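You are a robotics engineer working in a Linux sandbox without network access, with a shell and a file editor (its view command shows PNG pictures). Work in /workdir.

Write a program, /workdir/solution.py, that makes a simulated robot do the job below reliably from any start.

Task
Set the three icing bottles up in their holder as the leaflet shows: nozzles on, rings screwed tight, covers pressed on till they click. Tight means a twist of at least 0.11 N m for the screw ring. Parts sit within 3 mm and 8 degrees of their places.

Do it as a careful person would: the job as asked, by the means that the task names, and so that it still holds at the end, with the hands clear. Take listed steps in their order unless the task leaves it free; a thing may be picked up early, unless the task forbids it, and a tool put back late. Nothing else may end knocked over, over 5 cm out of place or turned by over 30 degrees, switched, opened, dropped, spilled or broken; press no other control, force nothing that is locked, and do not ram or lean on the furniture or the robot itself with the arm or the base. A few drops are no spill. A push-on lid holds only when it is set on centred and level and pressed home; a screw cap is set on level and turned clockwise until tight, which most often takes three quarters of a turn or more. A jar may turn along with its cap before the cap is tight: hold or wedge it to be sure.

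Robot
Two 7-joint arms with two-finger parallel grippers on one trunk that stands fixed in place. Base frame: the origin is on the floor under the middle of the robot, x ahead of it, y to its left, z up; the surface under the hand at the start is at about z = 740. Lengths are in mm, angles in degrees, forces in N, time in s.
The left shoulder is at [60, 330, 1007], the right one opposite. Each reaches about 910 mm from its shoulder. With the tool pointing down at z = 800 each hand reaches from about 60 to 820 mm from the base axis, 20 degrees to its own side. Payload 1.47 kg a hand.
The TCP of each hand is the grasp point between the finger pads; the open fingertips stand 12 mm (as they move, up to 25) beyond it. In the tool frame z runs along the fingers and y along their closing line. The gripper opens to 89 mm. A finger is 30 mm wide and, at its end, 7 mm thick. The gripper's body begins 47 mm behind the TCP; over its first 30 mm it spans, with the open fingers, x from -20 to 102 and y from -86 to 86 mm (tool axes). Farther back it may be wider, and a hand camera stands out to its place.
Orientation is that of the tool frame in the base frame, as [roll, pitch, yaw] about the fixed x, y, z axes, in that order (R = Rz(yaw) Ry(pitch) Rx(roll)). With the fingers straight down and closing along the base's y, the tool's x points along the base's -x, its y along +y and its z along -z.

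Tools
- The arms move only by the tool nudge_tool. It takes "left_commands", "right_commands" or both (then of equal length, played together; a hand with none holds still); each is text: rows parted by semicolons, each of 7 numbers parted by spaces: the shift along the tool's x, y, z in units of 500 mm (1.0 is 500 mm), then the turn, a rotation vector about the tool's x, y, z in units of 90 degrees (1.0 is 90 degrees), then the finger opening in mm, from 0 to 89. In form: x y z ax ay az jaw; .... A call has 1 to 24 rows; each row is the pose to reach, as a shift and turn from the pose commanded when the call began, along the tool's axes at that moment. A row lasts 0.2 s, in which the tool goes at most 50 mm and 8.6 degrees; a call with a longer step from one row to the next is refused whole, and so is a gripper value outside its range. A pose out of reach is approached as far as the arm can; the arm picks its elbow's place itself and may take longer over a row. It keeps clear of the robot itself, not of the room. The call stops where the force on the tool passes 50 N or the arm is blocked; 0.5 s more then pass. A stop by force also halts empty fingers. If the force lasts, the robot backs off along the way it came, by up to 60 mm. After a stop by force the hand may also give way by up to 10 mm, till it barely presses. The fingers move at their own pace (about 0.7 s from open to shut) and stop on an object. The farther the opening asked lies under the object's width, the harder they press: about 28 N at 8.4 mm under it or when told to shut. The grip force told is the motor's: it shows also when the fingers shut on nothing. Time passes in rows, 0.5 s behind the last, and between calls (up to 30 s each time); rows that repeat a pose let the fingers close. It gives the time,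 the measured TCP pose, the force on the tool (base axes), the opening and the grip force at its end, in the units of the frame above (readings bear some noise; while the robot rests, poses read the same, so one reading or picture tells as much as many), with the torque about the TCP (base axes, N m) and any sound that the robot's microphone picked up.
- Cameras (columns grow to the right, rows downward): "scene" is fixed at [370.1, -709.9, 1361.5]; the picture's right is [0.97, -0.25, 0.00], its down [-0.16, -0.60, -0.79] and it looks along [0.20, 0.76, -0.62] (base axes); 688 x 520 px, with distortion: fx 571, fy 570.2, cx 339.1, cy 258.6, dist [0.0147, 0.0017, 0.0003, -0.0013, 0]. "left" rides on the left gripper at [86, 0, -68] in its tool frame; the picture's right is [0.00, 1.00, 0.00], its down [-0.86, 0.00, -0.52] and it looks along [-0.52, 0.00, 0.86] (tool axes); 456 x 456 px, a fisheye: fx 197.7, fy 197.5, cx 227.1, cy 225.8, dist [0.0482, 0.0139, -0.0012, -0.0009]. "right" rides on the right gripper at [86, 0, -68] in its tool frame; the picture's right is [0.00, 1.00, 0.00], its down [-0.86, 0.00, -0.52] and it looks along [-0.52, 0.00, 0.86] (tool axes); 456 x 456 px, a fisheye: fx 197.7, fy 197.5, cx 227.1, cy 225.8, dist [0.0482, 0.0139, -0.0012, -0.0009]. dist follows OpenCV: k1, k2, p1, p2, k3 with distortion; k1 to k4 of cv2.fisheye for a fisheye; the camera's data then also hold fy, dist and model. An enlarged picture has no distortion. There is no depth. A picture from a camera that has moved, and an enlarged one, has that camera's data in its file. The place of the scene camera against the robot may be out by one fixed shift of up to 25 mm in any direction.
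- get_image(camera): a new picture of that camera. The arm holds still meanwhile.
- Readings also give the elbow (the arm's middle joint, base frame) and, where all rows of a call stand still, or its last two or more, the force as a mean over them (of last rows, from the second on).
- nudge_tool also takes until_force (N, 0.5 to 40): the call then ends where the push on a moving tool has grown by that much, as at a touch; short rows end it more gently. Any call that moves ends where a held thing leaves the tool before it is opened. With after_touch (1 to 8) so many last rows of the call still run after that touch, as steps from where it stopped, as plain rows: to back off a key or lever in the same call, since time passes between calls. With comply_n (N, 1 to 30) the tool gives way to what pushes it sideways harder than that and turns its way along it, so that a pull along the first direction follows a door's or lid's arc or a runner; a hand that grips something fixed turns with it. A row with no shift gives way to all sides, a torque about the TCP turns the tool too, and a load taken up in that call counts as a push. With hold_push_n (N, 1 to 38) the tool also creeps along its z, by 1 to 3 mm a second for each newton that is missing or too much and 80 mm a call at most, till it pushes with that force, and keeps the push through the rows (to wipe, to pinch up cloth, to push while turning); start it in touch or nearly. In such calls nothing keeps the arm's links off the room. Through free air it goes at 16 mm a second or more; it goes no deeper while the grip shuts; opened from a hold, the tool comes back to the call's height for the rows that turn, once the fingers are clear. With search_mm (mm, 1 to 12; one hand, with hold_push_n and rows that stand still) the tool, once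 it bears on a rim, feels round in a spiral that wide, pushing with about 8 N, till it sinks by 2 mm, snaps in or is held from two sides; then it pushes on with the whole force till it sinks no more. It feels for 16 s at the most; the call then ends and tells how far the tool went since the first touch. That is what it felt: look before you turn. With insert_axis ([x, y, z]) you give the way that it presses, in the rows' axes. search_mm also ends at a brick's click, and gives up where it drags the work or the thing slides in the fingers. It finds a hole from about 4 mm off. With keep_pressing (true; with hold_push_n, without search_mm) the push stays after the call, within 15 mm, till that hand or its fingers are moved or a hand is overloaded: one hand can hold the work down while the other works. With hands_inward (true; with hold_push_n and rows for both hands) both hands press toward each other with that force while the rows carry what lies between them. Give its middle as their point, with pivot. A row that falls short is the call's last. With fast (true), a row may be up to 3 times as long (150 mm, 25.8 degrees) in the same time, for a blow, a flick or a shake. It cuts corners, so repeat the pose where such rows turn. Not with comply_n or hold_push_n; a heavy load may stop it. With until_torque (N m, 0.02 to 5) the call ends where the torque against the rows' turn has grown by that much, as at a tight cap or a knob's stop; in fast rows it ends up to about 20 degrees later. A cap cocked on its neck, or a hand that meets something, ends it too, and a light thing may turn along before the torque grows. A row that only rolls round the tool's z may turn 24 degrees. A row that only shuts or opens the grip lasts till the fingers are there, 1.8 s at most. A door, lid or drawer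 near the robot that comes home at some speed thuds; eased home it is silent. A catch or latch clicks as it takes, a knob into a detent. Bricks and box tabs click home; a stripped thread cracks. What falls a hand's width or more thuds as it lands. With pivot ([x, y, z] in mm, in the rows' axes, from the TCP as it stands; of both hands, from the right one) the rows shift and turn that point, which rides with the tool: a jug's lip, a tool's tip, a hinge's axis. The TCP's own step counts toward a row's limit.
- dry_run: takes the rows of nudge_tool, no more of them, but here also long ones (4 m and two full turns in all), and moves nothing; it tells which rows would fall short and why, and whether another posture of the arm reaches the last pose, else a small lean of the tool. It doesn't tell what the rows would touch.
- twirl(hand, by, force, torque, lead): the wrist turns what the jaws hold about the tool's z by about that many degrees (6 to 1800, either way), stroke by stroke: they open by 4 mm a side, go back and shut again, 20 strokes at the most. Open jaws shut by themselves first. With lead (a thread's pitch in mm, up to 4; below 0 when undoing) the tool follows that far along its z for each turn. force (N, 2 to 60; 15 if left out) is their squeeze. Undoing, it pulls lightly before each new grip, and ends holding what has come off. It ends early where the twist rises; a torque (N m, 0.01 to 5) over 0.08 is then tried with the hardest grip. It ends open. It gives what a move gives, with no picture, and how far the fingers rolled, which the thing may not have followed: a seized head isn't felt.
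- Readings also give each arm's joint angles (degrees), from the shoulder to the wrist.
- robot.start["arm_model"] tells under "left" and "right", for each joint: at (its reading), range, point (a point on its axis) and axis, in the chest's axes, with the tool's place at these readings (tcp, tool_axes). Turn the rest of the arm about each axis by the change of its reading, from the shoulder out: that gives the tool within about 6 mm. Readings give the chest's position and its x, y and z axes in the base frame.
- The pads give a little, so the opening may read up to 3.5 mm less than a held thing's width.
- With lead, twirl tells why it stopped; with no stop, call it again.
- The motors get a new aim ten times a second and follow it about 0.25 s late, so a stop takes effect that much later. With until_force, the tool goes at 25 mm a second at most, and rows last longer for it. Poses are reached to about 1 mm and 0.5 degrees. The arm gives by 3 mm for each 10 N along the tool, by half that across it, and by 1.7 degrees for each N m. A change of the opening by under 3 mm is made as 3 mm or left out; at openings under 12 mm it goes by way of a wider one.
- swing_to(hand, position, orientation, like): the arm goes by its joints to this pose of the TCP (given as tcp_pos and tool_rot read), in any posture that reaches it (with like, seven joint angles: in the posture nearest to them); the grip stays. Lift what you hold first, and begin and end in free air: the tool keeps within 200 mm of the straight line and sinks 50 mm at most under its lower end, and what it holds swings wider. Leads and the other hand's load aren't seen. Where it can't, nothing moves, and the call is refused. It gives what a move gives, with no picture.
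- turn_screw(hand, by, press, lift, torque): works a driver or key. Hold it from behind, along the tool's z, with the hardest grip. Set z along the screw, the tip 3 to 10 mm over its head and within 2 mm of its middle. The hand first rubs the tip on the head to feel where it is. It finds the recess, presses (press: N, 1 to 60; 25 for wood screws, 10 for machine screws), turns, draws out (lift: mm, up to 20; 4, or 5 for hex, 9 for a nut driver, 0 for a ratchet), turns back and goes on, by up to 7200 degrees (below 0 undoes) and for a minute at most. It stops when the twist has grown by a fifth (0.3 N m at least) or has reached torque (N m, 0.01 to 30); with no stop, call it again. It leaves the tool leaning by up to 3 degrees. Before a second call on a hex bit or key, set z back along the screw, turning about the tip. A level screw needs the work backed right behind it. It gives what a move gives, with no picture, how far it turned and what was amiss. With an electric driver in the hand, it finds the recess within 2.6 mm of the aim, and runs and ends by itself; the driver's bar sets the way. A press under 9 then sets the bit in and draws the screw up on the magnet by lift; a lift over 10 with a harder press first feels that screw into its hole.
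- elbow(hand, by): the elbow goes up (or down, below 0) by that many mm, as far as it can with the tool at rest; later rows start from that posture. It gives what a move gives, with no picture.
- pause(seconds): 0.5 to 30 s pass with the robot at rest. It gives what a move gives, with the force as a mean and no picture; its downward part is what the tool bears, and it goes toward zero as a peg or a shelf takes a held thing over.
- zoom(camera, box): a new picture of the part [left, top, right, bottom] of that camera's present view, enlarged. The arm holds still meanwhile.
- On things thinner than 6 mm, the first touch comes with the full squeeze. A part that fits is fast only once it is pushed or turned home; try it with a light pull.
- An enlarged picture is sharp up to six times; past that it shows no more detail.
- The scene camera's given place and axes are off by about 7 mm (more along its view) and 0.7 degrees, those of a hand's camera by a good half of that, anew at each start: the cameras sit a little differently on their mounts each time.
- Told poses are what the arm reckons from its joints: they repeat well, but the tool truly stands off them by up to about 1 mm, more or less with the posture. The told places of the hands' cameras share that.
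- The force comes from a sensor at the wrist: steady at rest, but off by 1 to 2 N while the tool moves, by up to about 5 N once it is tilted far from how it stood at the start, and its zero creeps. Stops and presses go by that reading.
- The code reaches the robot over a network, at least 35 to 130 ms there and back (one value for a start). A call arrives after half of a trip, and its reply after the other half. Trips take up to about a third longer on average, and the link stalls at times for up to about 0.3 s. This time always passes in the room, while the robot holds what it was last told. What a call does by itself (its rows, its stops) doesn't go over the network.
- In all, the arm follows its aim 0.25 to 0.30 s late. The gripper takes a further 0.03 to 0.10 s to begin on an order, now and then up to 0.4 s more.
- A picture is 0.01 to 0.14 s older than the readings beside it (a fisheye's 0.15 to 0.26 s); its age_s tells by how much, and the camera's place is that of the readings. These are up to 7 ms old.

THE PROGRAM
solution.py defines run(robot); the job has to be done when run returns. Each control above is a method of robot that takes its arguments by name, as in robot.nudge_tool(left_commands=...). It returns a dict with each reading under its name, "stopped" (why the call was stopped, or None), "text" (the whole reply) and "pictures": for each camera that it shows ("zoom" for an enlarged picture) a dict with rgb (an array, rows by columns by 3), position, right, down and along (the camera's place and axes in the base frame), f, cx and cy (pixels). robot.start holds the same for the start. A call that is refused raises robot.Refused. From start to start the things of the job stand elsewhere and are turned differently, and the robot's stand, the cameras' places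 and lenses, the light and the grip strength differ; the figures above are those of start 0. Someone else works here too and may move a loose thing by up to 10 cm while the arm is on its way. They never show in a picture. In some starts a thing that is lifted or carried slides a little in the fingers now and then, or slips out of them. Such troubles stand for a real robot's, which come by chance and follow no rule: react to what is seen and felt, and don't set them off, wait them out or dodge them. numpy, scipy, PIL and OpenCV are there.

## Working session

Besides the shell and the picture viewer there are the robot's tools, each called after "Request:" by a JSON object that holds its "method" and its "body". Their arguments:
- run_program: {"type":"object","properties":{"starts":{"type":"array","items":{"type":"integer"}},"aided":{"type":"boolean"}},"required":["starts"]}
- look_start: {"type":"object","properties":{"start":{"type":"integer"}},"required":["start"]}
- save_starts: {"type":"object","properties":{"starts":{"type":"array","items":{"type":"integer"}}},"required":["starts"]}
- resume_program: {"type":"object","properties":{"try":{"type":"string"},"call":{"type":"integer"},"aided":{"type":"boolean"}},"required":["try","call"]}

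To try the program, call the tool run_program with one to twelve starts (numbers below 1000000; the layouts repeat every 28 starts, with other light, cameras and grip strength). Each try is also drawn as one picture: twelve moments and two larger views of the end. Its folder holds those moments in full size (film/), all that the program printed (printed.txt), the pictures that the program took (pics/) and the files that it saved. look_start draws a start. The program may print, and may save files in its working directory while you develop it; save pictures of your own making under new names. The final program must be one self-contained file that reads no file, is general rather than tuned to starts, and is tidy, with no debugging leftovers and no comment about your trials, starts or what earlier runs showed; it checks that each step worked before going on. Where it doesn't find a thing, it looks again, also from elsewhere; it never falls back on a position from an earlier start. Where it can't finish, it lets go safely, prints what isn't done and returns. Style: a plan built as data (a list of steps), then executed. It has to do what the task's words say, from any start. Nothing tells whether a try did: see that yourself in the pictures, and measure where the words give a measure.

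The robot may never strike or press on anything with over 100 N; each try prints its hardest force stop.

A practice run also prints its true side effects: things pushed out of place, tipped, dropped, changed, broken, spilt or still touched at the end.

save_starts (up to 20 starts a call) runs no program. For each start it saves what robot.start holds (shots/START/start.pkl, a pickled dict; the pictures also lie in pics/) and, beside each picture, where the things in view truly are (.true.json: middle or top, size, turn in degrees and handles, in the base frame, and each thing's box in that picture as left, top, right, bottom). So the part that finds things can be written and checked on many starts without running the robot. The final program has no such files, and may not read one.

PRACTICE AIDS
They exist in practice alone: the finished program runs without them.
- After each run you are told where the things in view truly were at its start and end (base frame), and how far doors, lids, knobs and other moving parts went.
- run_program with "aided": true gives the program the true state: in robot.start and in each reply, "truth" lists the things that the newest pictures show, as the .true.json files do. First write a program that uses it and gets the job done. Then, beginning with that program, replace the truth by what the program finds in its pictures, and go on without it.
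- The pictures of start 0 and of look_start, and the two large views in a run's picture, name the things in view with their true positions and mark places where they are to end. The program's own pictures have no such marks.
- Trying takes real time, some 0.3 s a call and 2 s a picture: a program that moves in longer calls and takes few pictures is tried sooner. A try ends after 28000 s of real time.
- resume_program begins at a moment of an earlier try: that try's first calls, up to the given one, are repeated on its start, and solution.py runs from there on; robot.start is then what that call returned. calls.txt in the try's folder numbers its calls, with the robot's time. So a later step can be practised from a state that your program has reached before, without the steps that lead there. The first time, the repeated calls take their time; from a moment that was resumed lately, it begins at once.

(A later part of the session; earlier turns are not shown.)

Request:
{"method": "run_program", "body": {"starts": [12,13,14,15,16,17,18,19,20,21,22,23], "aided": true}}

```text
start 12: the program ran to its end; ended at 1157 s after 760 calls; force stops 0; side effects: none; picture: runs/019_start12/film.png
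truly, at the start (base frame, mm): bottle holder middle [638.0, -99.0, 755.0], turned -9.0 degrees; icing bottle middle [489.0, 15.0, 791.0], turned -95.0 degrees; round nozzle middle [434.0, 81.0, 758.0], turned -74.0 degrees; icing bottle middle [517.0, 87.0, 791.0], turned 37.0 degrees; star nozzle middle [407.0, -37.0, 759.0], turned 97.0 degrees; icing bottle middle [592.0, 145.0, 791.0], turned -159.0 degrees; grass nozzle middle [432.0, 26.0, 756.0], turned -8.0 degrees; screw ring middle [595.0, -262.0, 753.0], turned -25.0 degrees; nozzle cover middle [402.0, -337.0, 756.0], turned 170.0 degrees; screw ring middle [724.0, 69.0, 753.0], turned 112.0 degrees; nozzle cover middle [361.0, -204.0, 756.0], turned 43.0 degrees; screw ring middle [344.0, -18.0, 753.0], turned -58.0 degrees; nozzle cover middle [597.0, 33.0, 756.0], turned 135.0 degrees; stitch wheel middle [518.0, -378.0, 763.0], turned -90.0 degrees; wavy wheel middle [608.0, -378.0, 763.0], turned -90.0 degrees; edge wheel middle [518.0, -462.0, 763.0], turned -90.0 degrees
truly, at the end (base frame, mm): bottle holder middle [638.0, -99.0, 755.0], turned -9.0 degrees; icing bottle middle [555.0, -85.0, 797.0], turned 110.0 degrees; round nozzle middle [555.0, -85.0, 856.0], turned 66.0 degrees; icing bottle middle [637.0, -99.0, 797.0], turned 159.0 degrees; star nozzle middle [638.0, -100.0, 857.0], turned -127.0 degrees; icing bottle middle [722.0, -113.0, 797.0], turned 107.0 degrees; grass nozzle middle [722.0, -114.0, 854.0], turned 135.0 degrees; screw ring middle [555.0, -85.0, 836.0], turned -180.0 degrees; nozzle cover middle [555.0, -85.0, 864.0], turned 126.0 degrees; screw ring middle [637.0, -99.0, 836.0], turned -141.0 degrees; nozzle cover middle [637.0, -99.0, 864.0], turned -91.0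 degrees; screw ring middle [722.0, -113.0, 836.0], turned 113.0 degrees; nozzle cover middle [722.0, -113.0, 864.0], turned -59.0 degrees; edge wheel middle [518.0, -462.0, 763.0], turned -90.0 degrees; folded blue t-shirt middle [538.0, 421.0, 771.0], turned -89.0 degrees; stitch wheel middle [518.0, -378.0, 763.0], turned -90.0 degrees
mount green bottle: the green bottle is not in the fingers as it should be
mount red round: the round nozzle is not where it was
mount red round: the round nozzle is not in the fingers as it should be
mount green ring: the green ring is not in the fingers as it should be
mount red cover: the red cover does not go into its seat
mount green cover: the green cover does not go into its seat
All done.

start 13: the program ran to its end; ended at 796 s after 469 calls; force stops 0; side effects: none; picture: runs/019_start13/film.png
truly, at the start (base frame, mm): bottle holder middle [619.0, 107.0, 755.0], turned 92.0 degrees; icing bottle middle [462.0, 141.0, 791.0], turned -8.0 degrees; round nozzle middle [693.0, 168.0, 758.0], turned 87.0 degrees; icing bottle middle [464.0, 291.0, 791.0], turned 73.0 degrees; star nozzle middle [661.0, 287.0, 759.0], turned 4.0 degrees; icing bottle middle [381.0, 204.0, 791.0], turned 133.0 degrees; grass nozzle middle [579.0, -173.0, 756.0], turned -78.0 degrees; screw ring middle [473.0, -233.0, 753.0], turned 164.0 degrees; nozzle cover middle [721.0, 22.0, 756.0], turned 78.0 degrees; screw ring middle [664.0, -127.0, 753.0], turned -31.0 degrees; nozzle cover middle [699.0, -210.0, 756.0], turned 86.0 degrees; screw ring middle [392.0, -79.0, 753.0], turned 54.0 degrees; nozzle cover middle [524.0, 48.0, 756.0], turned -70.0 degrees; stitch wheel middle [518.0, -328.0, 763.0], turned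 -90.0 degrees; wavy wheel middle [608.0, -328.0, 763.0], turned -90.0 degrees; edge wheel middle [518.0, -412.0, 763.0], turned -90.0 degrees
truly, at the end (base frame, mm): bottle holder middle [620.0, 108.0, 755.0], turned 91.0 degrees; icing bottle middle [622.0, 23.0, 797.0], turned 174.0 degrees; round nozzle middle [622.0, 23.0, 856.0], turned -173.0 degrees; icing bottle middle [620.0, 108.0, 797.0], turned -125.0 degrees; star nozzle middle [620.0, 108.0, 857.0], turned 178.0 degrees; icing bottle middle [619.0, 193.0, 797.0], turned -58.0 degrees; grass nozzle middle [619.0, 193.0, 854.0], turned 132.0 degrees; screw ring middle [622.0, 23.0, 836.0], turned -69.0 degrees; nozzle cover middle [454.0, -8.0, 761.0], turned -16.0 degrees; screw ring middle [620.0, 108.0, 836.0], turned 115.0 degrees; nozzle cover middle [699.0, -210.0, 756.0], turned 86.0 degrees; screw ring middle [619.0, 193.0, 836.0], turned -109.0 degrees; nozzle cover middle [524.0, 48.0, 756.0], turned -70.0 degrees; folded blue t-shirt middle [538.0, 471.0, 771.0], turned -89.0 degrees; edge wheel middle [518.0, -412.0, 763.0], turned -90.0 degrees; folded blue t-shirt middle [548.0, 475.0, 750.0], turned -91.0 degrees
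mount red cover: the red cover is not where it was
mount red cover: no arm can bring the red cover to its place
mount red cover: no arm can bring the red cover to its place
mount red cover: no arm can bring the red cover to its place
mount red cover: no arm can bring the red cover to its place
Not done: mount red cover, press red cover, mount blue cover, press blue cover, mount green cover, press green cover, inspect

start 14: the program ran to its end; ended at 816 s after 532 calls; force stops 0; side effects: none; picture: runs/019_start14/film.png
truly, at the start (base frame, mm): bottle holder middle [651.0, 50.0, 755.0], turned -89.0 degrees; icing bottle middle [765.0, 171.0, 791.0], turned 3.0 degrees; round nozzle middle [452.0, 68.0, 758.0], turned 147.0 degrees; icing bottle middle [543.0, 252.0, 791.0], turned 144.0 degrees; star nozzle middle [439.0, -25.0, 759.0], turned -163.0 degrees; icing bottle middle [681.0, 236.0, 791.0], turned -14.0 degrees; grass nozzle middle [539.0, -45.0, 756.0], turned -176.0 degrees; screw ring middle [534.0, 70.0, 753.0], turned -148.0 degrees; nozzle cover middle [401.0, -192.0, 756.0], turned -82.0 degrees; screw ring middle [498.0, -136.0, 753.0], turned 74.0 degrees; nozzle cover middle [783.0, -146.0, 756.0], turned 47.0 degrees; screw ring middle [343.0, -50.0, 753.0], turned 64.0 degrees; nozzle cover middle [745.0, -40.0, 756.0], turned 51.0 degrees; stitch wheel middle [568.0, -278.0, 763.0], turned -90.0 degrees; edge wheel middle [568.0, -362.0, 763.0], turned -90.0 degrees; wavy wheel middle [658.0, -278.0, 763.0], turned -90.0 degrees
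truly, at the end (base frame, mm): bottle holder middle [652.0, 50.0, 755.0], turned -90.0 degrees; icing bottle middle [653.0, 135.0, 797.0], turned 162.0 degrees; round nozzle middle [653.0, 135.0, 856.0], turned -52.0 degrees; icing bottle middle [651.0, 50.0, 797.0], turned -21.0 degrees; star nozzle middle [651.0, 50.0, 857.0], turned 5.0 degrees; icing bottle middle [652.0, -35.0, 797.0], turned 150.0 degrees; grass nozzle middle [652.0, -35.0, 854.0], turned 125.0 degrees; screw ring middle [653.0, 135.0, 836.0], turned -3.0 degrees; nozzle cover middle [653.0, 135.0, 864.0], turned 165.0 degrees; screw ring middle [651.0, 50.0, 836.0], turned -119.0 degrees; nozzle cover middle [651.0, 50.0, 864.0], turned -145.0 degrees; screw ring middle [652.0, -35.0, 836.0], turned -67.0 degrees; nozzle cover middle [652.0, -35.0, 864.0], turned -159.0 degrees; folded blue t-shirt middle [588.0, 521.0, 771.0], turned -89.0 degrees; folded blue t-shirt middle [598.0, 525.0, 750.0], turned -91.0 degrees; short dowel straw middle [550.0, -759.0, 789.0], turned 90.0 degrees
mount green ring: the green ring is not in the fingers as it should be
All done.

start 15: the program ran to its end; ended at 738 s after 510 calls; force stops 0; side effects: none; picture: runs/019_start15/film.png
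truly, at the start (base frame, mm): bottle holder middle [643.0, 68.0, 755.0], turned -95.0 degrees; icing bottle middle [775.0, 324.0, 791.0], turned -170.0 degrees; round nozzle middle [668.0, 321.0, 758.0], turned 83.0 degrees; icing bottle middle [528.0, -3.0, 791.0], turned -84.0 degrees; star nozzle middle [728.0, 9.0, 759.0], turned 22.0 degrees; icing bottle middle [632.0, 253.0, 791.0], turned -4.0 degrees; grass nozzle middle [759.0, 209.0, 756.0], turned 169.0 degrees; screw ring middle [579.0, -127.0, 753.0], turned 50.0 degrees; nozzle cover middle [437.0, -41.0, 756.0], turned -74.0 degrees; screw ring middle [387.0, -125.0, 753.0], turned 123.0 degrees; nozzle cover middle [721.0, -182.0, 756.0], turned 121.0 degrees; screw ring middle [564.0, 293.0, 753.0], turned 120.0 degrees; nozzle cover middle [750.0, -87.0, 756.0], turned -110.0 degrees; stitch wheel middle [568.0, -278.0, 763.0], turned -90.0 degrees; wavy wheel middle [658.0, -278.0, 763.0], turned -90.0 degrees; edge wheel middle [568.0, -362.0, 763.0], turned -90.0 degrees
truly, at the end (base frame, mm): bottle holder middle [639.0, 69.0, 755.0], turned -94.0 degrees; icing bottle middle [645.0, 153.0, 797.0], turned -13.0 degrees; icing bottle middle [639.0, 68.0, 797.0], turned 68.0 degrees; star nozzle middle [639.0, 68.0, 857.0], turned -110.0 degrees; icing bottle middle [632.0, -16.0, 797.0], turned 25.0 degrees; grass nozzle middle [632.0, -17.0, 854.0], turned -28.0 degrees; screw ring middle [645.0, 153.0, 837.0], turned -158.0 degrees; nozzle cover middle [645.0, 153.0, 864.0], turned 167.0 degrees; screw ring middle [639.0, 68.0, 836.0], turned -10.0 degrees; nozzle cover middle [639.0, 68.0, 864.0], turned 174.0 degrees; screw ring middle [632.0, -16.0, 836.0], turned -151.0 degrees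; nozzle cover middle [632.0, -16.0, 864.0], turned 159.0 degrees; folded blue t-shirt middle [588.0, 520.0, 771.0], turned -89.0 degrees; folded blue t-shirt middle [598.0, 524.0, 750.0], turned -91.0 degrees; short dowel straw middle [550.0, -759.0, 789.0], turned 90.0 degrees; edge wheel middle [568.0, -362.0, 763.0], turned -90.0 degrees
mount red ring: the red ring is not where it was
All done.

start 16: the program ran to its end; ended at 836 s after 530 calls; force stops 0; side effects: none; picture: runs/019_start16/film.png
truly, at the start (base frame, mm): bottle holder middle [673.0, -74.0, 755.0], turned -93.0 degrees; icing bottle middle [655.0, 117.0, 791.0], turned 73.0 degrees; round nozzle middle [425.0, 164.0, 758.0], turned 82.0 degrees; icing bottle middle [557.0, -8.0, 791.0], turned 131.0 degrees; star nozzle middle [640.0, -238.0, 759.0], turned -103.0 degrees; icing bottle middle [740.0, 158.0, 791.0], turned 173.0 degrees; grass nozzle middle [430.0, 118.0, 756.0], turned 78.0 degrees; screw ring middle [769.0, 6.0, 753.0], turned 15.0 degrees; nozzle cover middle [444.0, -162.0, 756.0], turned -166.0 degrees; screw ring middle [357.0, -221.0, 753.0], turned 102.0 degrees; nozzle cover middle [500.0, -294.0, 756.0], turned -148.0 degrees; screw ring middle [505.0, -156.0, 753.0], turned -178.0 degrees; nozzle cover middle [501.0, -95.0, 756.0], turned -87.0 degrees; folded blue t-shirt middle [588.0, 371.0, 771.0], turned -89.0 degrees; folded blue t-shirt middle [598.0, 375.0, 750.0], turned -91.0 degrees; stitch wheel middle [568.0, -428.0, 763.0], turned -90.0 degrees
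truly, at the end (base frame, mm): bottle holder middle [673.0, -74.0, 755.0], turned -94.0 degrees; icing bottle middle [679.0, 11.0, 797.0], turned 0.0 degrees; round nozzle middle [679.0, 11.0, 856.0], turned -20.0 degrees; icing bottle middle [673.0, -74.0, 797.0], turned -7.0 degrees; star nozzle middle [672.0, -74.0, 857.0], turned -164.0 degrees; icing bottle middle [666.0, -159.0, 797.0], turned -36.0 degrees; grass nozzle middle [667.0, -159.0, 854.0], turned -55.0 degrees; screw ring middle [679.0, 11.0, 836.0], turned -44.0 degrees; nozzle cover middle [679.0, 11.0, 864.0], turned 163.0 degrees; screw ring middle [673.0, -74.0, 837.0], turned -138.0 degrees; nozzle cover middle [673.0, -74.0, 864.0], turned 156.0 degrees; screw ring middle [666.0, -159.0, 836.0], turned 49.0 degrees; nozzle cover middle [666.0, -159.0, 864.0], turned 155.0 degrees; edge wheel middle [568.0, -512.0, 763.0], turned -90.0 degrees; stitch wheel middle [568.0, -428.0, 763.0], turned -90.0 degrees; folded blue t-shirt middle [588.0, 371.0, 771.0], turned -89.0 degrees
truly, parts that move: light switch rocker turns from -7 (shut) to 7 (open) degrees: 7 at the start, 7 to 7 on the way, 7 at the end
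mount blue ring: the blue ring is not where it was
All done.

start 17: the program ran to its end; ended at 726 s after 506 calls; force stops 0; side effects: none; picture: runs/019_start17/film.png
truly, at the start (base frame, mm): bottle holder middle [649.0, 90.0, 755.0], turned -93.0 degrees; icing bottle middle [627.0, 357.0, 791.0], turned 81.0 degrees; round nozzle middle [645.0, 288.0, 758.0], turned 118.0 degrees; icing bottle middle [746.0, 339.0, 791.0], turned 46.0 degrees; star nozzle middle [446.0, 247.0, 759.0], turned -121.0 degrees; icing bottle middle [758.0, 223.0, 791.0], turned 13.0 degrees; grass nozzle middle [561.0, 123.0, 756.0], turned 150.0 degrees; screw ring middle [770.0, -26.0, 753.0], turned 12.0 degrees; nozzle cover middle [646.0, -136.0, 756.0], turned -96.0 degrees; screw ring middle [744.0, 57.0, 753.0], turned 74.0 degrees; nozzle cover middle [513.0, -26.0, 756.0], turned -53.0 degrees; screw ring middle [547.0, 66.0, 753.0], turned -163.0 degrees; nozzle cover middle [729.0, -136.0, 756.0], turned 18.0 degrees; stitch wheel middle [568.0, -228.0, 763.0], turned -90.0 degrees; edge wheel middle [568.0, -312.0, 763.0], turned -90.0 degrees; wavy wheel middle [658.0, -228.0, 763.0], turned -90.0 degrees
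truly, at the end (base frame, mm): bottle holder middle [651.0, 89.0, 755.0], turned -93.0 degrees; icing bottle middle [656.0, 174.0, 797.0], turned -20.0 degrees; round nozzle middle [656.0, 173.0, 856.0], turned -74.0 degrees; icing bottle middle [651.0, 88.0, 797.0], turned -160.0 degrees; star nozzle middle [650.0, 88.0, 857.0], turned 65.0 degrees; icing bottle middle [647.0, 4.0, 797.0], turned 129.0 degrees; grass nozzle middle [648.0, 5.0, 854.0], turned -78.0 degrees; screw ring middle [656.0, 174.0, 836.0], turned -120.0 degrees; nozzle cover middle [656.0, 174.0, 864.0], turned 176.0 degrees; screw ring middle [651.0, 88.0, 836.0], turned -123.0 degrees; nozzle cover middle [651.0, 88.0, 864.0], turned 174.0 degrees; screw ring middle [647.0, 4.0, 836.0], turned 14.0 degrees; nozzle cover middle [647.0, 4.0, 864.0], turned 168.0 degrees; short dowel straw middle [550.0, -709.0, 789.0], turned 90.0 degrees; folded blue t-shirt middle [588.0, 570.0, 771.0], turned -89.0 degrees; centre rod middle [596.0, -709.0, 838.0], turned 90.0 degrees
mount blue star: the star nozzle is not in the fingers as it should be
All done.

start 18: the program ran to its end; ended at 652 s after 428 calls; force stops 0; side effects: none; picture: runs/019_start18/film.png
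truly, at the start (base frame, mm): bottle holder middle [567.0, 52.0, 755.0], turned 93.0 degrees; icing bottle middle [670.0, -131.0, 791.0], turned -115.0 degrees; round nozzle middle [412.0, -184.0, 758.0], turned 180.0 degrees; icing bottle middle [720.0, 46.0, 791.0], turned -169.0 degrees; star nozzle middle [541.0, 239.0, 759.0], turned -167.0 degrees; icing bottle middle [458.0, 186.0, 791.0], turned 30.0 degrees; grass nozzle middle [677.0, 169.0, 756.0], turned 51.0 degrees; screw ring middle [458.0, 35.0, 753.0], turned 10.0 degrees; nozzle cover middle [575.0, -180.0, 756.0], turned 115.0 degrees; screw ring middle [716.0, -60.0, 753.0], turned 63.0 degrees; nozzle cover middle [501.0, -285.0, 756.0], turned -175.0 degrees; screw ring middle [376.0, -89.0, 753.0], turned 85.0 degrees; nozzle cover middle [476.0, -202.0, 756.0], turned -160.0 degrees; stitch wheel middle [518.0, -378.0, 763.0], turned -90.0 degrees; wavy wheel middle [608.0, -378.0, 763.0], turned -90.0 degrees; edge wheel middle [518.0, -462.0, 763.0], turned -90.0 degrees
truly, at the end (base frame, mm): bottle holder middle [566.0, 54.0, 755.0], turned 94.0 degrees; icing bottle middle [572.0, -32.0, 797.0], turned 48.0 degrees; round nozzle middle [572.0, -32.0, 856.0], turned 59.0 degrees; icing bottle middle [565.0, 54.0, 797.0], turned -18.0 degrees; star nozzle middle [565.0, 53.0, 857.0], turned 91.0 degrees; icing bottle middle [558.0, 138.0, 797.0], turned 147.0 degrees; grass nozzle middle [558.0, 138.0, 854.0], turned -177.0 degrees; screw ring middle [572.0, -32.0, 836.0], turned -173.0 degrees; nozzle cover middle [572.0, -32.0, 864.0], turned -67.0 degrees; screw ring middle [565.0, 54.0, 836.0], turned -37.0 degrees; nozzle cover middle [565.0, 54.0, 864.0], turned -178.0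 degrees; screw ring middle [558.0, 138.0, 836.0], turned -128.0 degrees; nozzle cover middle [558.0, 138.0, 864.0], turned 161.0 degrees; edge wheel middle [518.0, -462.0, 763.0], turned -90.0 degrees; folded blue t-shirt middle [538.0, 421.0, 771.0], turned -89.0 degrees; stitch wheel middle [518.0, -378.0, 763.0], turned -90.0 degrees
All done.

start 19: the program ran to its end; ended at 680 s after 440 calls; force stops 0; side effects: none; picture: runs/019_start19/film.png
truly, at the start (base frame, mm): bottle holder middle [413.0, 113.0, 755.0], turned 93.0 degrees; icing bottle middle [754.0, 378.0, 791.0], turned -153.0 degrees; round nozzle middle [668.0, 168.0, 758.0], turned 25.0 degrees; icing bottle middle [643.0, 100.0, 791.0], turned 107.0 degrees; star nozzle middle [742.0, 150.0, 759.0], turned -97.0 degrees; icing bottle middle [626.0, 286.0, 791.0], turned -94.0 degrees; grass nozzle middle [445.0, 321.0, 756.0], turned 153.0 degrees; screw ring middle [589.0, -125.0, 753.0], turned 19.0 degrees; nozzle cover middle [751.0, 5.0, 756.0], turned 92.0 degrees; screw ring middle [723.0, 72.0, 753.0], turned 139.0 degrees; nozzle cover middle [588.0, 181.0, 756.0], turned 165.0 degrees; screw ring middle [666.0, -135.0, 753.0], turned -150.0 degrees; nozzle cover middle [460.0, -131.0, 756.0], turned -140.0 degrees; stitch wheel middle [568.0, -228.0, 763.0], turned -90.0 degrees; edge wheel middle [568.0, -312.0, 763.0], turned -90.0 degrees; wavy wheel middle [658.0, -228.0, 763.0], turned -90.0 degrees
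truly, at the end (base frame, mm): bottle holder middle [409.0, 117.0, 755.0], turned 92.0 degrees; icing bottle middle [412.0, 32.0, 797.0], turned -39.0 degrees; round nozzle middle [412.0, 32.0, 856.0], turned 135.0 degrees; icing bottle middle [410.0, 116.0, 797.0], turned -94.0 degrees; star nozzle middle [410.0, 116.0, 857.0], turned -15.0 degrees; icing bottle middle [407.0, 202.0, 797.0], turned 62.0 degrees; grass nozzle middle [407.0, 202.0, 854.0], turned -111.0 degrees; screw ring middle [412.0, 32.0, 836.0], turned -105.0 degrees; nozzle cover middle [412.0, 32.0, 864.0], turned -112.0 degrees; screw ring middle [410.0, 116.0, 836.0], turned -107.0 degrees; nozzle cover middle [410.0, 116.0, 864.0], turned 30.0 degrees; screw ring middle [407.0, 202.0, 836.0], turned 55.0 degrees; nozzle cover middle [407.0, 202.0, 864.0], turned 25.0 degrees; folded blue t-shirt middle [588.0, 571.0, 771.0], turned -89.0 degrees; centre rod middle [596.0, -709.0, 838.0], turned 90.0 degrees; folded blue t-shirt middle [598.0, 575.0, 750.0], turned -91.0 degrees
All done.

start 20: the program ran to its end; ended at 677 s after 458 calls; force stops 0; side effects: none; picture: runs/019_start20/film.png
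truly, at the start (base frame, mm): bottle holder middle [614.0, -47.0, 755.0], turned -86.0 degrees; icing bottle middle [631.0, 152.0, 791.0], turned -79.0 degrees; round nozzle middle [558.0, 205.0, 758.0], turned 143.0 degrees; icing bottle middle [440.0, 217.0, 791.0], turned -80.0 degrees; star nozzle middle [518.0, -38.0, 759.0], turned 110.0 degrees; icing bottle middle [736.0, 139.0, 791.0], turned 70.0 degrees; grass nozzle middle [408.0, 99.0, 756.0], turned 125.0 degrees; screw ring middle [475.0, -219.0, 753.0], turned 81.0 degrees; nozzle cover middle [458.0, -95.0, 756.0], turned -141.0 degrees; screw ring middle [735.0, 53.0, 753.0], turned 94.0 degrees; nozzle cover middle [321.0, -126.0, 756.0], turned 101.0 degrees; screw ring middle [410.0, -23.0, 753.0], turned -81.0 degrees; nozzle cover middle [477.0, 59.0, 756.0], turned 18.0 degrees; folded blue t-shirt middle [538.0, 421.0, 771.0], turned -89.0 degrees; folded blue t-shirt middle [548.0, 425.0, 750.0], turned -91.0 degrees; stitch wheel middle [518.0, -378.0, 763.0], turned -90.0 degrees
truly, at the end (base frame, mm): bottle holder middle [616.0, -47.0, 755.0], turned -86.0 degrees; icing bottle middle [610.0, 36.0, 797.0], turned 82.0 degrees; round nozzle middle [610.0, 36.0, 856.0], turned -118.0 degrees; icing bottle middle [616.0, -48.0, 797.0], turned 147.0 degrees; star nozzle middle [615.0, -48.0, 857.0], turned 67.0 degrees; icing bottle middle [622.0, -131.0, 797.0], turned -157.0 degrees; grass nozzle middle [622.0, -132.0, 854.0], turned 2.0 degrees; screw ring middle [610.0, 36.0, 836.0], turned -132.0 degrees; nozzle cover middle [610.0, 36.0, 864.0], turned 158.0 degrees; screw ring middle [616.0, -48.0, 836.0], turned -85.0 degrees; nozzle cover middle [616.0, -48.0, 864.0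], turned -162.0 degrees; screw ring middle [622.0, -131.0, 836.0], turned 65.0 degrees; nozzle cover middle [622.0, -131.0, 864.0], turned -162.0 degrees; edge wheel middle [518.0, -462.0, 763.0], turned -90.0 degrees; folded blue t-shirt middle [538.0, 421.0, 771.0], turned -89.0 degrees; stitch wheel middle [518.0, -378.0, 763.0], turned -90.0 degrees
All done.

start 21: the program ran to its end; ended at 698 s after 437 calls; force stops 0; side effects: none; picture: runs/019_start21/film.png
truly, at the start (base frame, mm): bottle holder middle [403.0, 26.0, 755.0], turned 165.0 degrees; icing bottle middle [411.0, 185.0, 791.0], turned -33.0 degrees; round nozzle middle [498.0, 225.0, 758.0], turned 31.0 degrees; icing bottle middle [569.0, 248.0, 791.0], turned -151.0 degrees; star nozzle middle [661.0, 164.0, 759.0], turned 15.0 degrees; icing bottle middle [659.0, 23.0, 791.0], turned 97.0 degrees; grass nozzle middle [666.0, 330.0, 756.0], turned -88.0 degrees; screw ring middle [426.0, -165.0, 753.0], turned 7.0 degrees; nozzle cover middle [674.0, 102.0, 756.0], turned 79.0 degrees; screw ring middle [586.0, -53.0, 753.0], turned -161.0 degrees; nozzle cover middle [656.0, -113.0, 756.0], turned 157.0 degrees; screw ring middle [526.0, -185.0, 753.0], turned 16.0 degrees; nozzle cover middle [586.0, 71.0, 756.0], turned 118.0 degrees; stitch wheel middle [518.0, -278.0, 763.0], turned -90.0 degrees; wavy wheel middle [608.0, -278.0, 763.0], turned -90.0 degrees; edge wheel middle [518.0, -362.0, 763.0], turned -90.0 degrees
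truly, at the end (base frame, mm): bottle holder middle [398.0, 29.0, 755.0], turned 166.0 degrees; icing bottle middle [480.0, 9.0, 797.0], turned 127.0 degrees; round nozzle middle [480.0, 9.0, 856.0], turned 173.0 degrees; icing bottle middle [398.0, 29.0, 797.0], turned -90.0 degrees; star nozzle middle [398.0, 29.0, 857.0], turned -165.0 degrees; icing bottle middle [315.0, 49.0, 797.0], turned -23.0 degrees; grass nozzle middle [315.0, 49.0, 854.0], turned -179.0 degrees; screw ring middle [480.0, 9.0, 836.0], turned 93.0 degrees; nozzle cover middle [480.0, 9.0, 864.0], turned 94.0 degrees; screw ring middle [398.0, 29.0, 836.0], turned -25.0 degrees; nozzle cover middle [398.0, 29.0, 864.0], turned -96.0 degrees; screw ring middle [315.0, 49.0, 836.0], turned 136.0 degrees; nozzle cover middle [315.0, 49.0, 864.0], turned -168.0 degrees; folded blue t-shirt middle [538.0, 521.0, 771.0], turned -89.0 degrees; folded blue t-shirt middle [548.0, 525.0, 750.0], turned -91.0 degrees; short dowel straw middle [500.0, -759.0, 789.0], turned 90.0 degrees
truly, parts that move: light switch rocker turns from -7 (shut) to 7 (open) degrees: 7 at the start, 7 to 7 on the way, 7 at the end
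All done.

start 22: the program ran to its end; ended at 776 s after 515 calls; force stops 0; side effects: none; picture: runs/019_start22/film.png
truly, at the start (base frame, mm): bottle holder middle [659.0, -17.0, 755.0], turned -92.0 degrees; icing bottle middle [525.0, 262.0, 791.0], turned -76.0 degrees; round nozzle middle [496.0, 99.0, 758.0], turned -139.0 degrees; icing bottle middle [749.0, 199.0, 791.0], turned 88.0 degrees; star nozzle middle [755.0, -41.0, 759.0], turned -5.0 degrees; icing bottle middle [572.0, 32.0, 791.0], turned 175.0 degrees; grass nozzle middle [450.0, 190.0, 756.0], turned 82.0 degrees; screw ring middle [365.0, -112.0, 753.0], turned -101.0 degrees; nozzle cover middle [747.0, -243.0, 756.0], turned -46.0 degrees; screw ring middle [774.0, 45.0, 753.0], turned -128.0 degrees; nozzle cover middle [578.0, -207.0, 756.0], turned 77.0 degrees; screw ring middle [436.0, 4.0, 753.0], turned -20.0 degrees; nozzle cover middle [510.0, -114.0, 756.0], turned -88.0 degrees; stitch wheel middle [568.0, -328.0, 763.0], turned -90.0 degrees; edge wheel middle [568.0, -412.0, 763.0], turned -90.0 degrees; wavy wheel middle [658.0, -328.0, 763.0], turned -90.0 degrees
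truly, at the end (base frame, mm): bottle holder middle [660.0, -17.0, 755.0], turned -93.0 degrees; icing bottle middle [665.0, 68.0, 797.0], turned -150.0 degrees; round nozzle middle [664.0, 68.0, 856.0], turned 58.0 degrees; icing bottle middle [660.0, -18.0, 797.0], turned -106.0 degrees; icing bottle middle [657.0, -102.0, 797.0], turned 41.0 degrees; grass nozzle middle [657.0, -102.0, 854.0], turned -97.0 degrees; screw ring middle [665.0, 68.0, 836.0], turned 111.0 degrees; nozzle cover middle [665.0, 68.0, 864.0], turned 161.0 degrees; screw ring middle [660.0, -18.0, 836.0], turned 83.0 degrees; nozzle cover middle [660.0, -18.0, 864.0], turned 175.0 degrees; screw ring middle [657.0, -102.0, 836.0], turned 176.0 degrees; nozzle cover middle [657.0, -102.0, 864.0], turned -163.0 degrees; folded blue t-shirt middle [588.0, 471.0, 771.0], turned -89.0 degrees; edge wheel middle [568.0, -412.0, 763.0], turned -90.0 degrees; folded blue t-shirt middle [598.0, 475.0, 750.0], turned -91.0 degrees; stitch wheel middle [568.0, -328.0, 763.0], turned -90.0 degrees
mount red cover: swing_to was refused: it found no way there; nothing moved
All done.

start 23: the program ran to its end; ended at 762 s after 464 calls; force stops 0; side effects: none; picture: runs/019_start23/film.png
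truly, at the start (base frame, mm): bottle holder middle [598.0, 65.0, 755.0], turned -90.0 degrees; icing bottle middle [534.0, 275.0, 791.0], turned 149.0 degrees; round nozzle middle [636.0, 275.0, 758.0], turned 170.0 degrees; icing bottle middle [691.0, 141.0, 791.0], turned -74.0 degrees; star nozzle middle [482.0, 200.0, 759.0], turned 117.0 degrees; icing bottle middle [415.0, 57.0, 791.0], turned 123.0 degrees; grass nozzle middle [481.0, 2.0, 756.0], turned 154.0 degrees; screw ring middle [422.0, -155.0, 753.0], turned -156.0 degrees; nozzle cover middle [369.0, -46.0, 756.0], turned 84.0 degrees; screw ring middle [609.0, -147.0, 753.0], turned -153.0 degrees; nozzle cover middle [480.0, -83.0, 756.0], turned 84.0 degrees; screw ring middle [699.0, -67.0, 753.0], turned -80.0 degrees; nozzle cover middle [698.0, -2.0, 756.0], turned -6.0 degrees; stitch wheel middle [518.0, -278.0, 763.0], turned -90.0 degrees; wavy wheel middle [608.0, -278.0, 763.0], turned -90.0 degrees; edge wheel middle [518.0, -362.0, 763.0], turned -90.0 degrees
truly, at the end (base frame, mm): bottle holder middle [600.0, 64.0, 755.0], turned -92.0 degrees; icing bottle middle [602.0, 149.0, 797.0], turned -35.0 degrees; round nozzle middle [602.0, 149.0, 856.0], turned 46.0 degrees; icing bottle middle [599.0, 63.0, 797.0], turned 157.0 degrees; star nozzle middle [599.0, 63.0, 857.0], turned -56.0 degrees; icing bottle middle [596.0, -21.0, 797.0], turned -63.0 degrees; grass nozzle middle [596.0, -21.0, 854.0], turned -62.0 degrees; screw ring middle [602.0, 149.0, 836.0], turned -131.0 degrees; nozzle cover middle [602.0, 149.0, 864.0], turned 162.0 degrees; screw ring middle [599.0, 63.0, 836.0], turned 123.0 degrees; nozzle cover middle [599.0, 63.0, 864.0], turned -165.0 degrees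; screw ring middle [596.0, -21.0, 836.0], turned 82.0 degrees; nozzle cover middle [596.0, -21.0, 864.0], turned -170.0 degrees; folded blue t-shirt middle [538.0, 521.0, 771.0], turned -89.0 degrees; folded blue t-shirt middle [548.0, 525.0, 750.0], turned -91.0 degrees; short dowel straw middle [500.0, -759.0, 789.0], turned 90.0 degrees
All done.
```

```bash
cd /workdir && wc -l src/* && python3 dev/rep.py 019 | head -120
```

```text
   88 src/a_head.py
  207 src/b_shapes.py
  324 src/c_vision.py
   59 src/d_arm.py
  264 src/d_plan.py
  130 src/e_rig.py
  483 src/f_job.py
 1555 total
##### 019_start12 END calls=760 sim=1157 real=3436
 gaps -0.2 -0.2 -1.1 -0.1 -0.3 -0.4 3.4 0.6 0.0 7.9 8.9 7.0 7.6 -0.7 -0.3 8.4 9.7 5.5 0.2 0.4 | costs 4 3 6 19 13* 5 5 5 6 5 8 7 7 13 10 11 11 12 | Fside 9
 twist <0/320> .00 - .02 .01 .05 .09 <0/320> .24 || <0/320> .03 .02 .01 .02 .10 <0/320> .13 .23 || <0/320> .02 .01 .00 .00 .06 <0/320> .16 <0/310>
 weak ['#28 refind round nozzle 0.36', '#28 refind star nozzle 0.33', '#45 refind star nozzle 0.28', '#62 refind star nozzle 0.33', '#97 sits green bottle False 0.16', '#102 refind green bottle 0.36', '#118 refind round nozzle 0.32', '#149 refind round nozzle 0.34', '#151 refind round nozzle 0.36', '#181 sits round nozzle False 0.33', '#184 refind round nozzle 0.34', '#184 refind star nozzle 0.37', '#446 sits green ring False 0.23', '#548 refind red ring 0.37']
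   #70 mount(green bottle) STOP stopped in row 6 (right hand): the held thing left the tool; the commanded pose is now the 
   #70 TROUBLE mount(green bottle):  carry(35.0) the green bottle is not in the fingers as it should be 
   #120 TROUBLE mount(round nozzle):  refind(round nozzle) the round nozzle is not where it was 0.16
   #154 TROUBLE mount(round nozzle):  take(round nozzle) the round nozzle is not in the fingers as it should be 
   #247 mount(red ring) feel_in()
   #419 mount(green ring) STOP stopped in row 7 (right hand): the held thing left the tool; the commanded pose is now the 
   #419 TROUBLE mount(green ring):  carry(52.0) the green ring is not in the fingers as it should be 
   #542 mount(red cover) refit_held() sup=0.48 moved=[1.4, -1.6, 2.7] tool=[-2.9, 0.2, 1.6] turn=[0.1, -0.7, -0.9] err=[1.9, -2.2, 2.8] ttilt=1
   #544 mount(red cover) feel_in()
   #545 mount(red cover) STOP stopped in row 2 (right hand): it sank and bears again, or is held from two sides; the com 
   #548 mount(red cover) refit_held() sup=0.52 moved=[1.4, -1.7, 2.0] tool=[-1.8, 0.1, 0.1] turn=[0.1, -5.3, -0.7] err=[3.2, -2.5, 4.3] ttilt=4
   #550 mount(red cover) feel_in()
   #554 mount(red cover) refit_held() sup=0.53 moved=[-0.4, -0.1, -0.7] tool=[1.1, -0.4, -1.4] turn=[-0.0, -3.8, 0.1] err=[1.9, -2.5, 2.8] ttilt=2
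   #556 mount(red cover) feel_in()
   #559 TROUBLE mount(red cover):  insert() the red cover does not go into its seat 
   #563 recover() refit_held() sup=0.52 moved=[-4.9, 0.4, 5.7] tool=[7.3, 0.6, -5.1] turn=[0.3, -4.9, -0.8] err=[-3.0, 0.0, 2.0] ttilt=88
   PRESS == press(red cover) [call 614, t=919]
   #656 mount(green cover) refit_held() sup=0.43 moved=[0.5, 4.6, 4.4] tool=[-4.8, 0.4, 3.8] turn=[-0.1, -0.9, 1.1] err=[1.3, 4.6, 4.5] ttilt=1
   #658 mount(green cover) feel_in()
   #663 mount(green cover) refit_held() sup=0.37 moved=[-0.1, -1.9, -1.8] tool=[2.3, -0.3, -3.4] turn=[-0.0, -4.8, 0.1] err=[-0.3, 2.7, 2.0] ttilt=3
   #665 mount(green cover) feel_in()
   #670 mount(green cover) refit_held() sup=0.47 moved=[0.3, 2.6, 0.5] tool=[-0.4, 0.3, 0.3] turn=[0.1, -5.9, -0.3] err=[0.6, 4.0, 2.6] ttilt=3
   #672 mount(green cover) feel_in()
   #676 TROUBLE mount(green cover):  insert() the green cover does not go into its seat 
##### 019_start13 END calls=469 sim=796 real=2298
 gaps -0.1 -0.4 -1.6 -0.6 0.7 -0.8 1.0 0.7 0.9 -4.0 | costs 3 3 4 8 5 7 7 7 5 15* | Fside 7
 twist <0/320> .01 .02 .02 .01 .07 <0/320> .19 || <0/320> .02 .03 .01 .02 .07 <0/320> .17 || <0/310> .02 .02 .03 .03 .14 <0/310> .01
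 weak ['#80 refind round nozzle 0.37']
   #73 mount(green bottle) refit_held() sup=0.51 moved=[2.1, -3.5, -10.5] tool=[-3.3, -0.0, 11.0] turn=[0.1, 8.4, -0.0] err=[-1.5, 3.4, -8.4] ttilt=0
   #142 mount(red ring) refit_held() sup=0.56 moved=[-0.6, -0.5, 2.7] tool=[-0.6, -0.3, -2.7] turn=[-0.2, -0.7, -0.0] err=[1.3, 1.5, -0.4] ttilt=0
   #347 screw(green ring) STOP stopped in row 2 (left hand): the torque grew by the amount asked; the commanded pose is n 
   #363 mount(red cover) refit_held() sup=0.26 moved=[-15.4, -0.4, -16.8] tool=[-26.6, 0.1, 15.6] turn=[0.2, -23.9, -0.2] err=[-5.1, -0.9, -11.3] ttilt=179
   #368 TROUBLE mount(red cover):  refind(red cover) the red cover is not where it was 0.19
   #393 TROUBLE mount(red cover):  route(red cover) no arm can bring the red cover to its place 0.06
   #418 TROUBLE mount(red cover):  route(red cover) no arm can bring the red cover to its place 0.41
   #443 TROUBLE mount(red cover):  route(red cover) no arm can bring the red cover to its place 0.41
   #468 TROUBLE mount(red cover):  route(red cover) no arm can bring the red cover to its place 0.43
##### 019_start14 END calls=532 sim=816 real=2501
 gaps 0.6 0.4 -0.6 -0.5 0.1 1.6 0.6 0.6 1.3 -0.4 -0.4 -0.2 -0.2 6.6 | costs 6 4 5 5 5 6 6 6 6 6 12 7* 11 22* 10 | Fside 9
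 twist <0/320> .02 .02 - .01 .10 <0/320> .21 || <0/310> .01 .01 .01 .00 .07 <0/310> .16 || <0/310> .02 .02 .02 .02 .08 <0/310> .20
 weak ['#26 sits green bottle False 0.09', '#80 refind round nozzle 0.28', '#80 refind star nozzle 0.37', '#324 sits green ring False 0.15']
   #297 TROUBLE mount(green ring):  take(green ring) the green ring is not in the fingers as it should be 
   #497 mount(green cover) refit_held() sup=0.44 moved=[2.3, 2.0, 1.5] tool=[-1.8, 0.5, 2.9] turn=[-0.0, 0.1, 0.2] err=[3.2, 2.4, 2.8] ttilt=1
   #499 mount(green cover) feel_in()
##### 019_start15 END calls=510 sim=738 real=2219
 gaps -3.7 0.3 -0.2 -0.2 -0.5 0.6 0.0 0.1 1.0 0.7 -0.7 4.9 -0.4 | costs 5 3 5 5 11 7 7 7 6 7 10 12 12 | Fside 6
 twist <0/310> .03 .03 .03 .01 .13 <0/310> .16 || <0/310> .03 .03 .03 .02 .12 <0/310> .13 .18 || <0/320> .01 .02 .01 .02 .09 <0/320> .17
 weak ['#29 refind round nozzle 0.36', '#67 refind round nozzle 0.28', '#84 refind round nozzle 0.34', '#163 sits round nozzle True 0.37']
   #39 mount(red bottle) refit_held() sup=0.50 moved=[0.9, -2.2, -12.6] tool=[-4.5, 0.6, 12.1] turn=[-0.4, 4.7, -0.1] err=[-2.2, 1.2, -7.8] ttilt=0
   #43 mount(red bottle) refit_held() sup=0.59 moved=[-1.1, 1.2, 7.7] tool=[3.5, 0.2, -7.2] turn=[0.2, -4.7, 0.0] err=[-1.2, -0.3, -0.1] ttilt=5
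   #137 TROUBLE mount(red ring):  refind(red ring) the red ring is not where it was 0.07
   #455 mount(blue cover) feel_in()
   #456 mount(blue cover) STOP stopped in row 2 (right hand): it sank and bears again, or is held from two sides; the com 
##### 019_start16 END calls=530 sim=836 real=2417
 gaps 0.1 -0.0 0.3 -0.1 1.5 -0.7 0.5 0.7 0.7 7.8 7.7 -2.2 7.2 -0.7 | costs 5 4 9 8 8 5 24 7 7 13 10 13 11 | Fside 7
 twist <0/310> .02 .02 .02 .02 .04 .05 .09 <0/310> .19 || <0/310> .02 .01 .01 .00 .07 <0/310> .15 || <0/310> .01 .02 .02 .03 .07 <0/310> .16
 weak ['#83 refind round nozzle 0.36', '#100 refind star nozzle 0.37']
   #235 TROUBLE mount(blue ring):  refind(blue ring) the blue ring is not where it was 0.5
   #437 mount(red cover) refit_held() sup=0.49 moved=[2.3, -1.5, 3.0] tool=[-3.3, -0.1, 2.2] turn=[0.0, -0.4, -0.3] err=[2.5, -1.8, 2.5] ttilt=1
   #439 mount(red cover) feel_in()
   #444 mount(red cover) refit_held() sup=0.51 moved=[0.1, -0.2, -0.3] tool=[0.6, -0.2, -1.9] turn=[-0.0, -5.9, 0.2] err=[1.8, -1.2, 1.6] ttilt=4
   #446 mount(red cover) feel_in()
   #451 mount(red cover) refit_held() sup=0.54 moved=[-2.4, 1.3, -2.7] tool=[3.3, 0.0, -2.5] turn=[0.1, -1.1, -0.2] err=[-0.2, -0.1, -0.6] ttilt=1
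   #474 mount(blue cover) refit_held() sup=0.47 moved=[1.9, -0.9, 2.5] tool=[-2.6, -0.3, 1.6] turn=[0.0, -0.5, -0.3] err=[3.0, -0.6, 1.6] ttilt=1
   #476 mount(blue cover) feel_in()
##### 019_start17 END calls=506 sim=726 real=2137
 gaps -0.8 -0.1 -0.1 -0.6 0.3 -0.5 0.4 0.2 0.9 -2.2 -0.6 1.7 | costs 3 5 5 5 5 5 9 13 14 8 12 11 19 | Fside 6
 twist <0/310> .02 .02 .02 .02 .11 <0/310> .20 || <0/310> .02 .02 - .02 .13 <0/310> .19 || <0/320> .01 .00 - .01 .07 <0/320> .27
 weak ['#133 sits star nozzle False 0.27', '#136 refind star nozzle 0.37']
   #106 mount(star nozzle) STOP stopped in row 8 (left hand): the held thing left the tool; the commanded pose is now the  
   #106 TROUBLE mount(star nozzle):  carry(19.0) the star nozzle is not in the fingers as it should be 
   #466 mount(green cover) -> low_way(green cover) None
##### 019_start18 END calls=428 sim=652 real=1954
 gaps 0.1 1.0 -0.0 -0.6 -0.3 0.7 0.6 0.5 -0.1 6.4 -0.1 -0.2 | costs 3 6 3 5 7 5 6 8 5 10 14 10 | Fside 8
 twist <0/320> .01 .02 .02 .00 .07 <0/320> .00 || <0/310> .02 .02 .01 .01 .11 <0/320> .17 || <0/320> .01 - .02 .02 .09 <0/320> .17
 weak ['#26 sits green bottle False 0.13', '#81 refind round nozzle 0.36', '#99 refind star nozzle 0.36', '#427 sits red cover True 0.34']
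   #197 screw(red ring) STOP stopped in row 2 (right hand): the torque grew by the amount asked; the commanded pose is  
   #350 mount(red cover) refit_held() sup=0.48 moved=[-1.1, 2.1, 2.9] tool=[-3.1, 0.3, 1.8] turn=[-0.1, -0.7, 0.7] err=[-1.4, 3.4, 3.7] ttilt=1
   #352 mount(red cover) feel_in()
   #353 mount(red cover) STOP stopped in row 2 (right hand): it sank and bears again, or is held from two sides; the com 
##### 019_start19 END calls=440 sim=680 real=2121
 gaps 0.2 0.7 0.1 -0.1 0.4 -0.3 0.3 0.7 0.2 4.2 -1.1 7.4 | costs 5 3 3 5 7 5 6 8 6 17 11 11 | Fside 8
 twist <0/320> .01 .01 .02 .01 .08 <0/320> - || <0/320> .02 .02 .00 .02 .10 <0/320> .20 || <0/320> .03 .04 .01 .02 .06 .09 <0/320> -
 weak ['#46 refind round nozzle 0.32', '#63 refind round nozzle 0.35', '#80 refind round nozzle 0.35']
   #200 screw(red ring) STOP stopped in row 2 (left hand): the torque grew by the amount asked; the commanded pose is n 
   #353 screw(green ring) STOP stopped in row 2 (left hand): the torque grew by the amount asked; the commanded pose is n 
   #369 mount(red cover) feel_in()
   #406 mount(green cover) refit_held() sup=0.39 moved=[-3.5, -1.8, 2.9] tool=[-3.3, 0.0, 3.0] turn=[0.0, -1.7, -0.3] err=[-4.2, -2.6, 3.7] ttilt=0
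   #408 mount(green cover) feel_in()
##### 019_start20 END calls=458 sim=677 real=2126
 gaps -0.1 -0.1 20.1 -0.5 0.2 -1.0 0.8 0.8 0.4 -0.5 -2.0 -0.3 | costs 3 5 7 5 6 5 6 10 5 10 10 12 | Fside 7
 twist <0/320> .02 .02 .02 .03 .09 <0/320> .18 || <0/310> .02 .02 .02 .00 .09 <0/310> .15 || <0/320> .02 .02 .01 .01 .09 <0/320> .20
 weak ['#47 refind round nozzle 0.37', '#87 refind round nozzle 0.37']
   #77 mount(green bottle) feel_in()
##### 019_start21 END calls=437 sim=698 real=2144
 gaps 0.3 0.8 0.1 -0.5 1.0 -0.1 1.2 0.5 0.6 4.3 3.2 -0.2 | costs 3 3 5 5 5 6 5 6 6 16 12 10 | Fside 7
 twist <0/320> .03 .02 .02 .03 .12 <0/310> .18 || <0/320> .03 .01 .00 .01 .11 <0/320> .14 .19 || <0/310> .03 .01 .02 .02 .11 <0/310> .17
 weak ['#46 refind round nozzle 0.3', '#80 refind round nozzle 0.34', '#436 sits red cover True 0.34', '#436 sits blue cover True 0.35']
   #107 mount(star nozzle) refit_held() sup=0.35 moved=[0.6, 0.2, 1.0] tool=[0.4, -0.4, -1.0] turn=[-0.3, 0.3, 0.0] err=[0.2, 0.2, -0.1] ttilt=1
   #124 mount(grass nozzle) refit_held() sup=0.35 moved=[-0.2, 0.5, 0.0] tool=[-0.5, -0.3, 0.0] turn=[-0.2, 0.1, 0.0] err=[0.6, -0.4, -0.3] ttilt=0
   #363 mount(red cover) feel_in()
   #384 mount(blue cover) feel_in()
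##### 019_start22 END calls=514 sim=776 real=2384
 gaps -1.0 -0.5 -0.0 -1.1 -0.1 0.2 0.5 1.5 0.6 -1.4 -0.5 -0.9 4.9 | costs 4 6 4 5 13 5 6 17 6 16 10 13 11 | Fside 8
 twist <0/310> .02 .03 .02 .03 .10 <0/310> .17 || <0/310> .02 .01 .01 .02 .07 <0/310> .15 || <0/320> .04 .03 .02 .02 .11 <0/320> .00
 weak ['#83 refind round nozzle 0.29']
   #373 screw(green ring) STOP stopped in row 2 (right hand): the torque grew by the amount asked; the commanded pose is  
   #383 mount(red cover) -> low_way(red cover) None
   #384 mount(red cover) REFUSED swing_to it found no way there; nothing moved {'hand': 'right', 'position': [656.3488882448679, 74.39517480917061, 1022.6958253820338], 'orien
   #384 TROUBLE mount(red cover):  carry(39.0) swing_to was refused: it found no way there; nothing moved 
   #384 recover() -> low_way(red cover) None
   #480 mount(green cover) feel_in()
##### 019_start23 END calls=464 sim=762 real=2139
 gaps 0.3 -0.4 -0.2 -0.3 0.2 -0.6 0.6 0.8 1.0 -0.4 -0.0 0.1 -0.9 | costs 3 4 3 5 5 5 7 7 10 10 11 20* 10 | Fside 9
 twist <0/320> .02 .02 .02 .03 .15 <0/320> - || <0/310> .00 .01 .01 .02 .05 .11 <0/310> .19 || <0/320> .02 .02 .01 .02 .10 <0/320> .20
 weak ['#29 refind round nozzle 0.35', '#29 refind star nozzle 0.36', '#82 refind round nozzle 0.31', '#99 refind star nozzle 0.33', '#371 refind red ring 0.36']
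```

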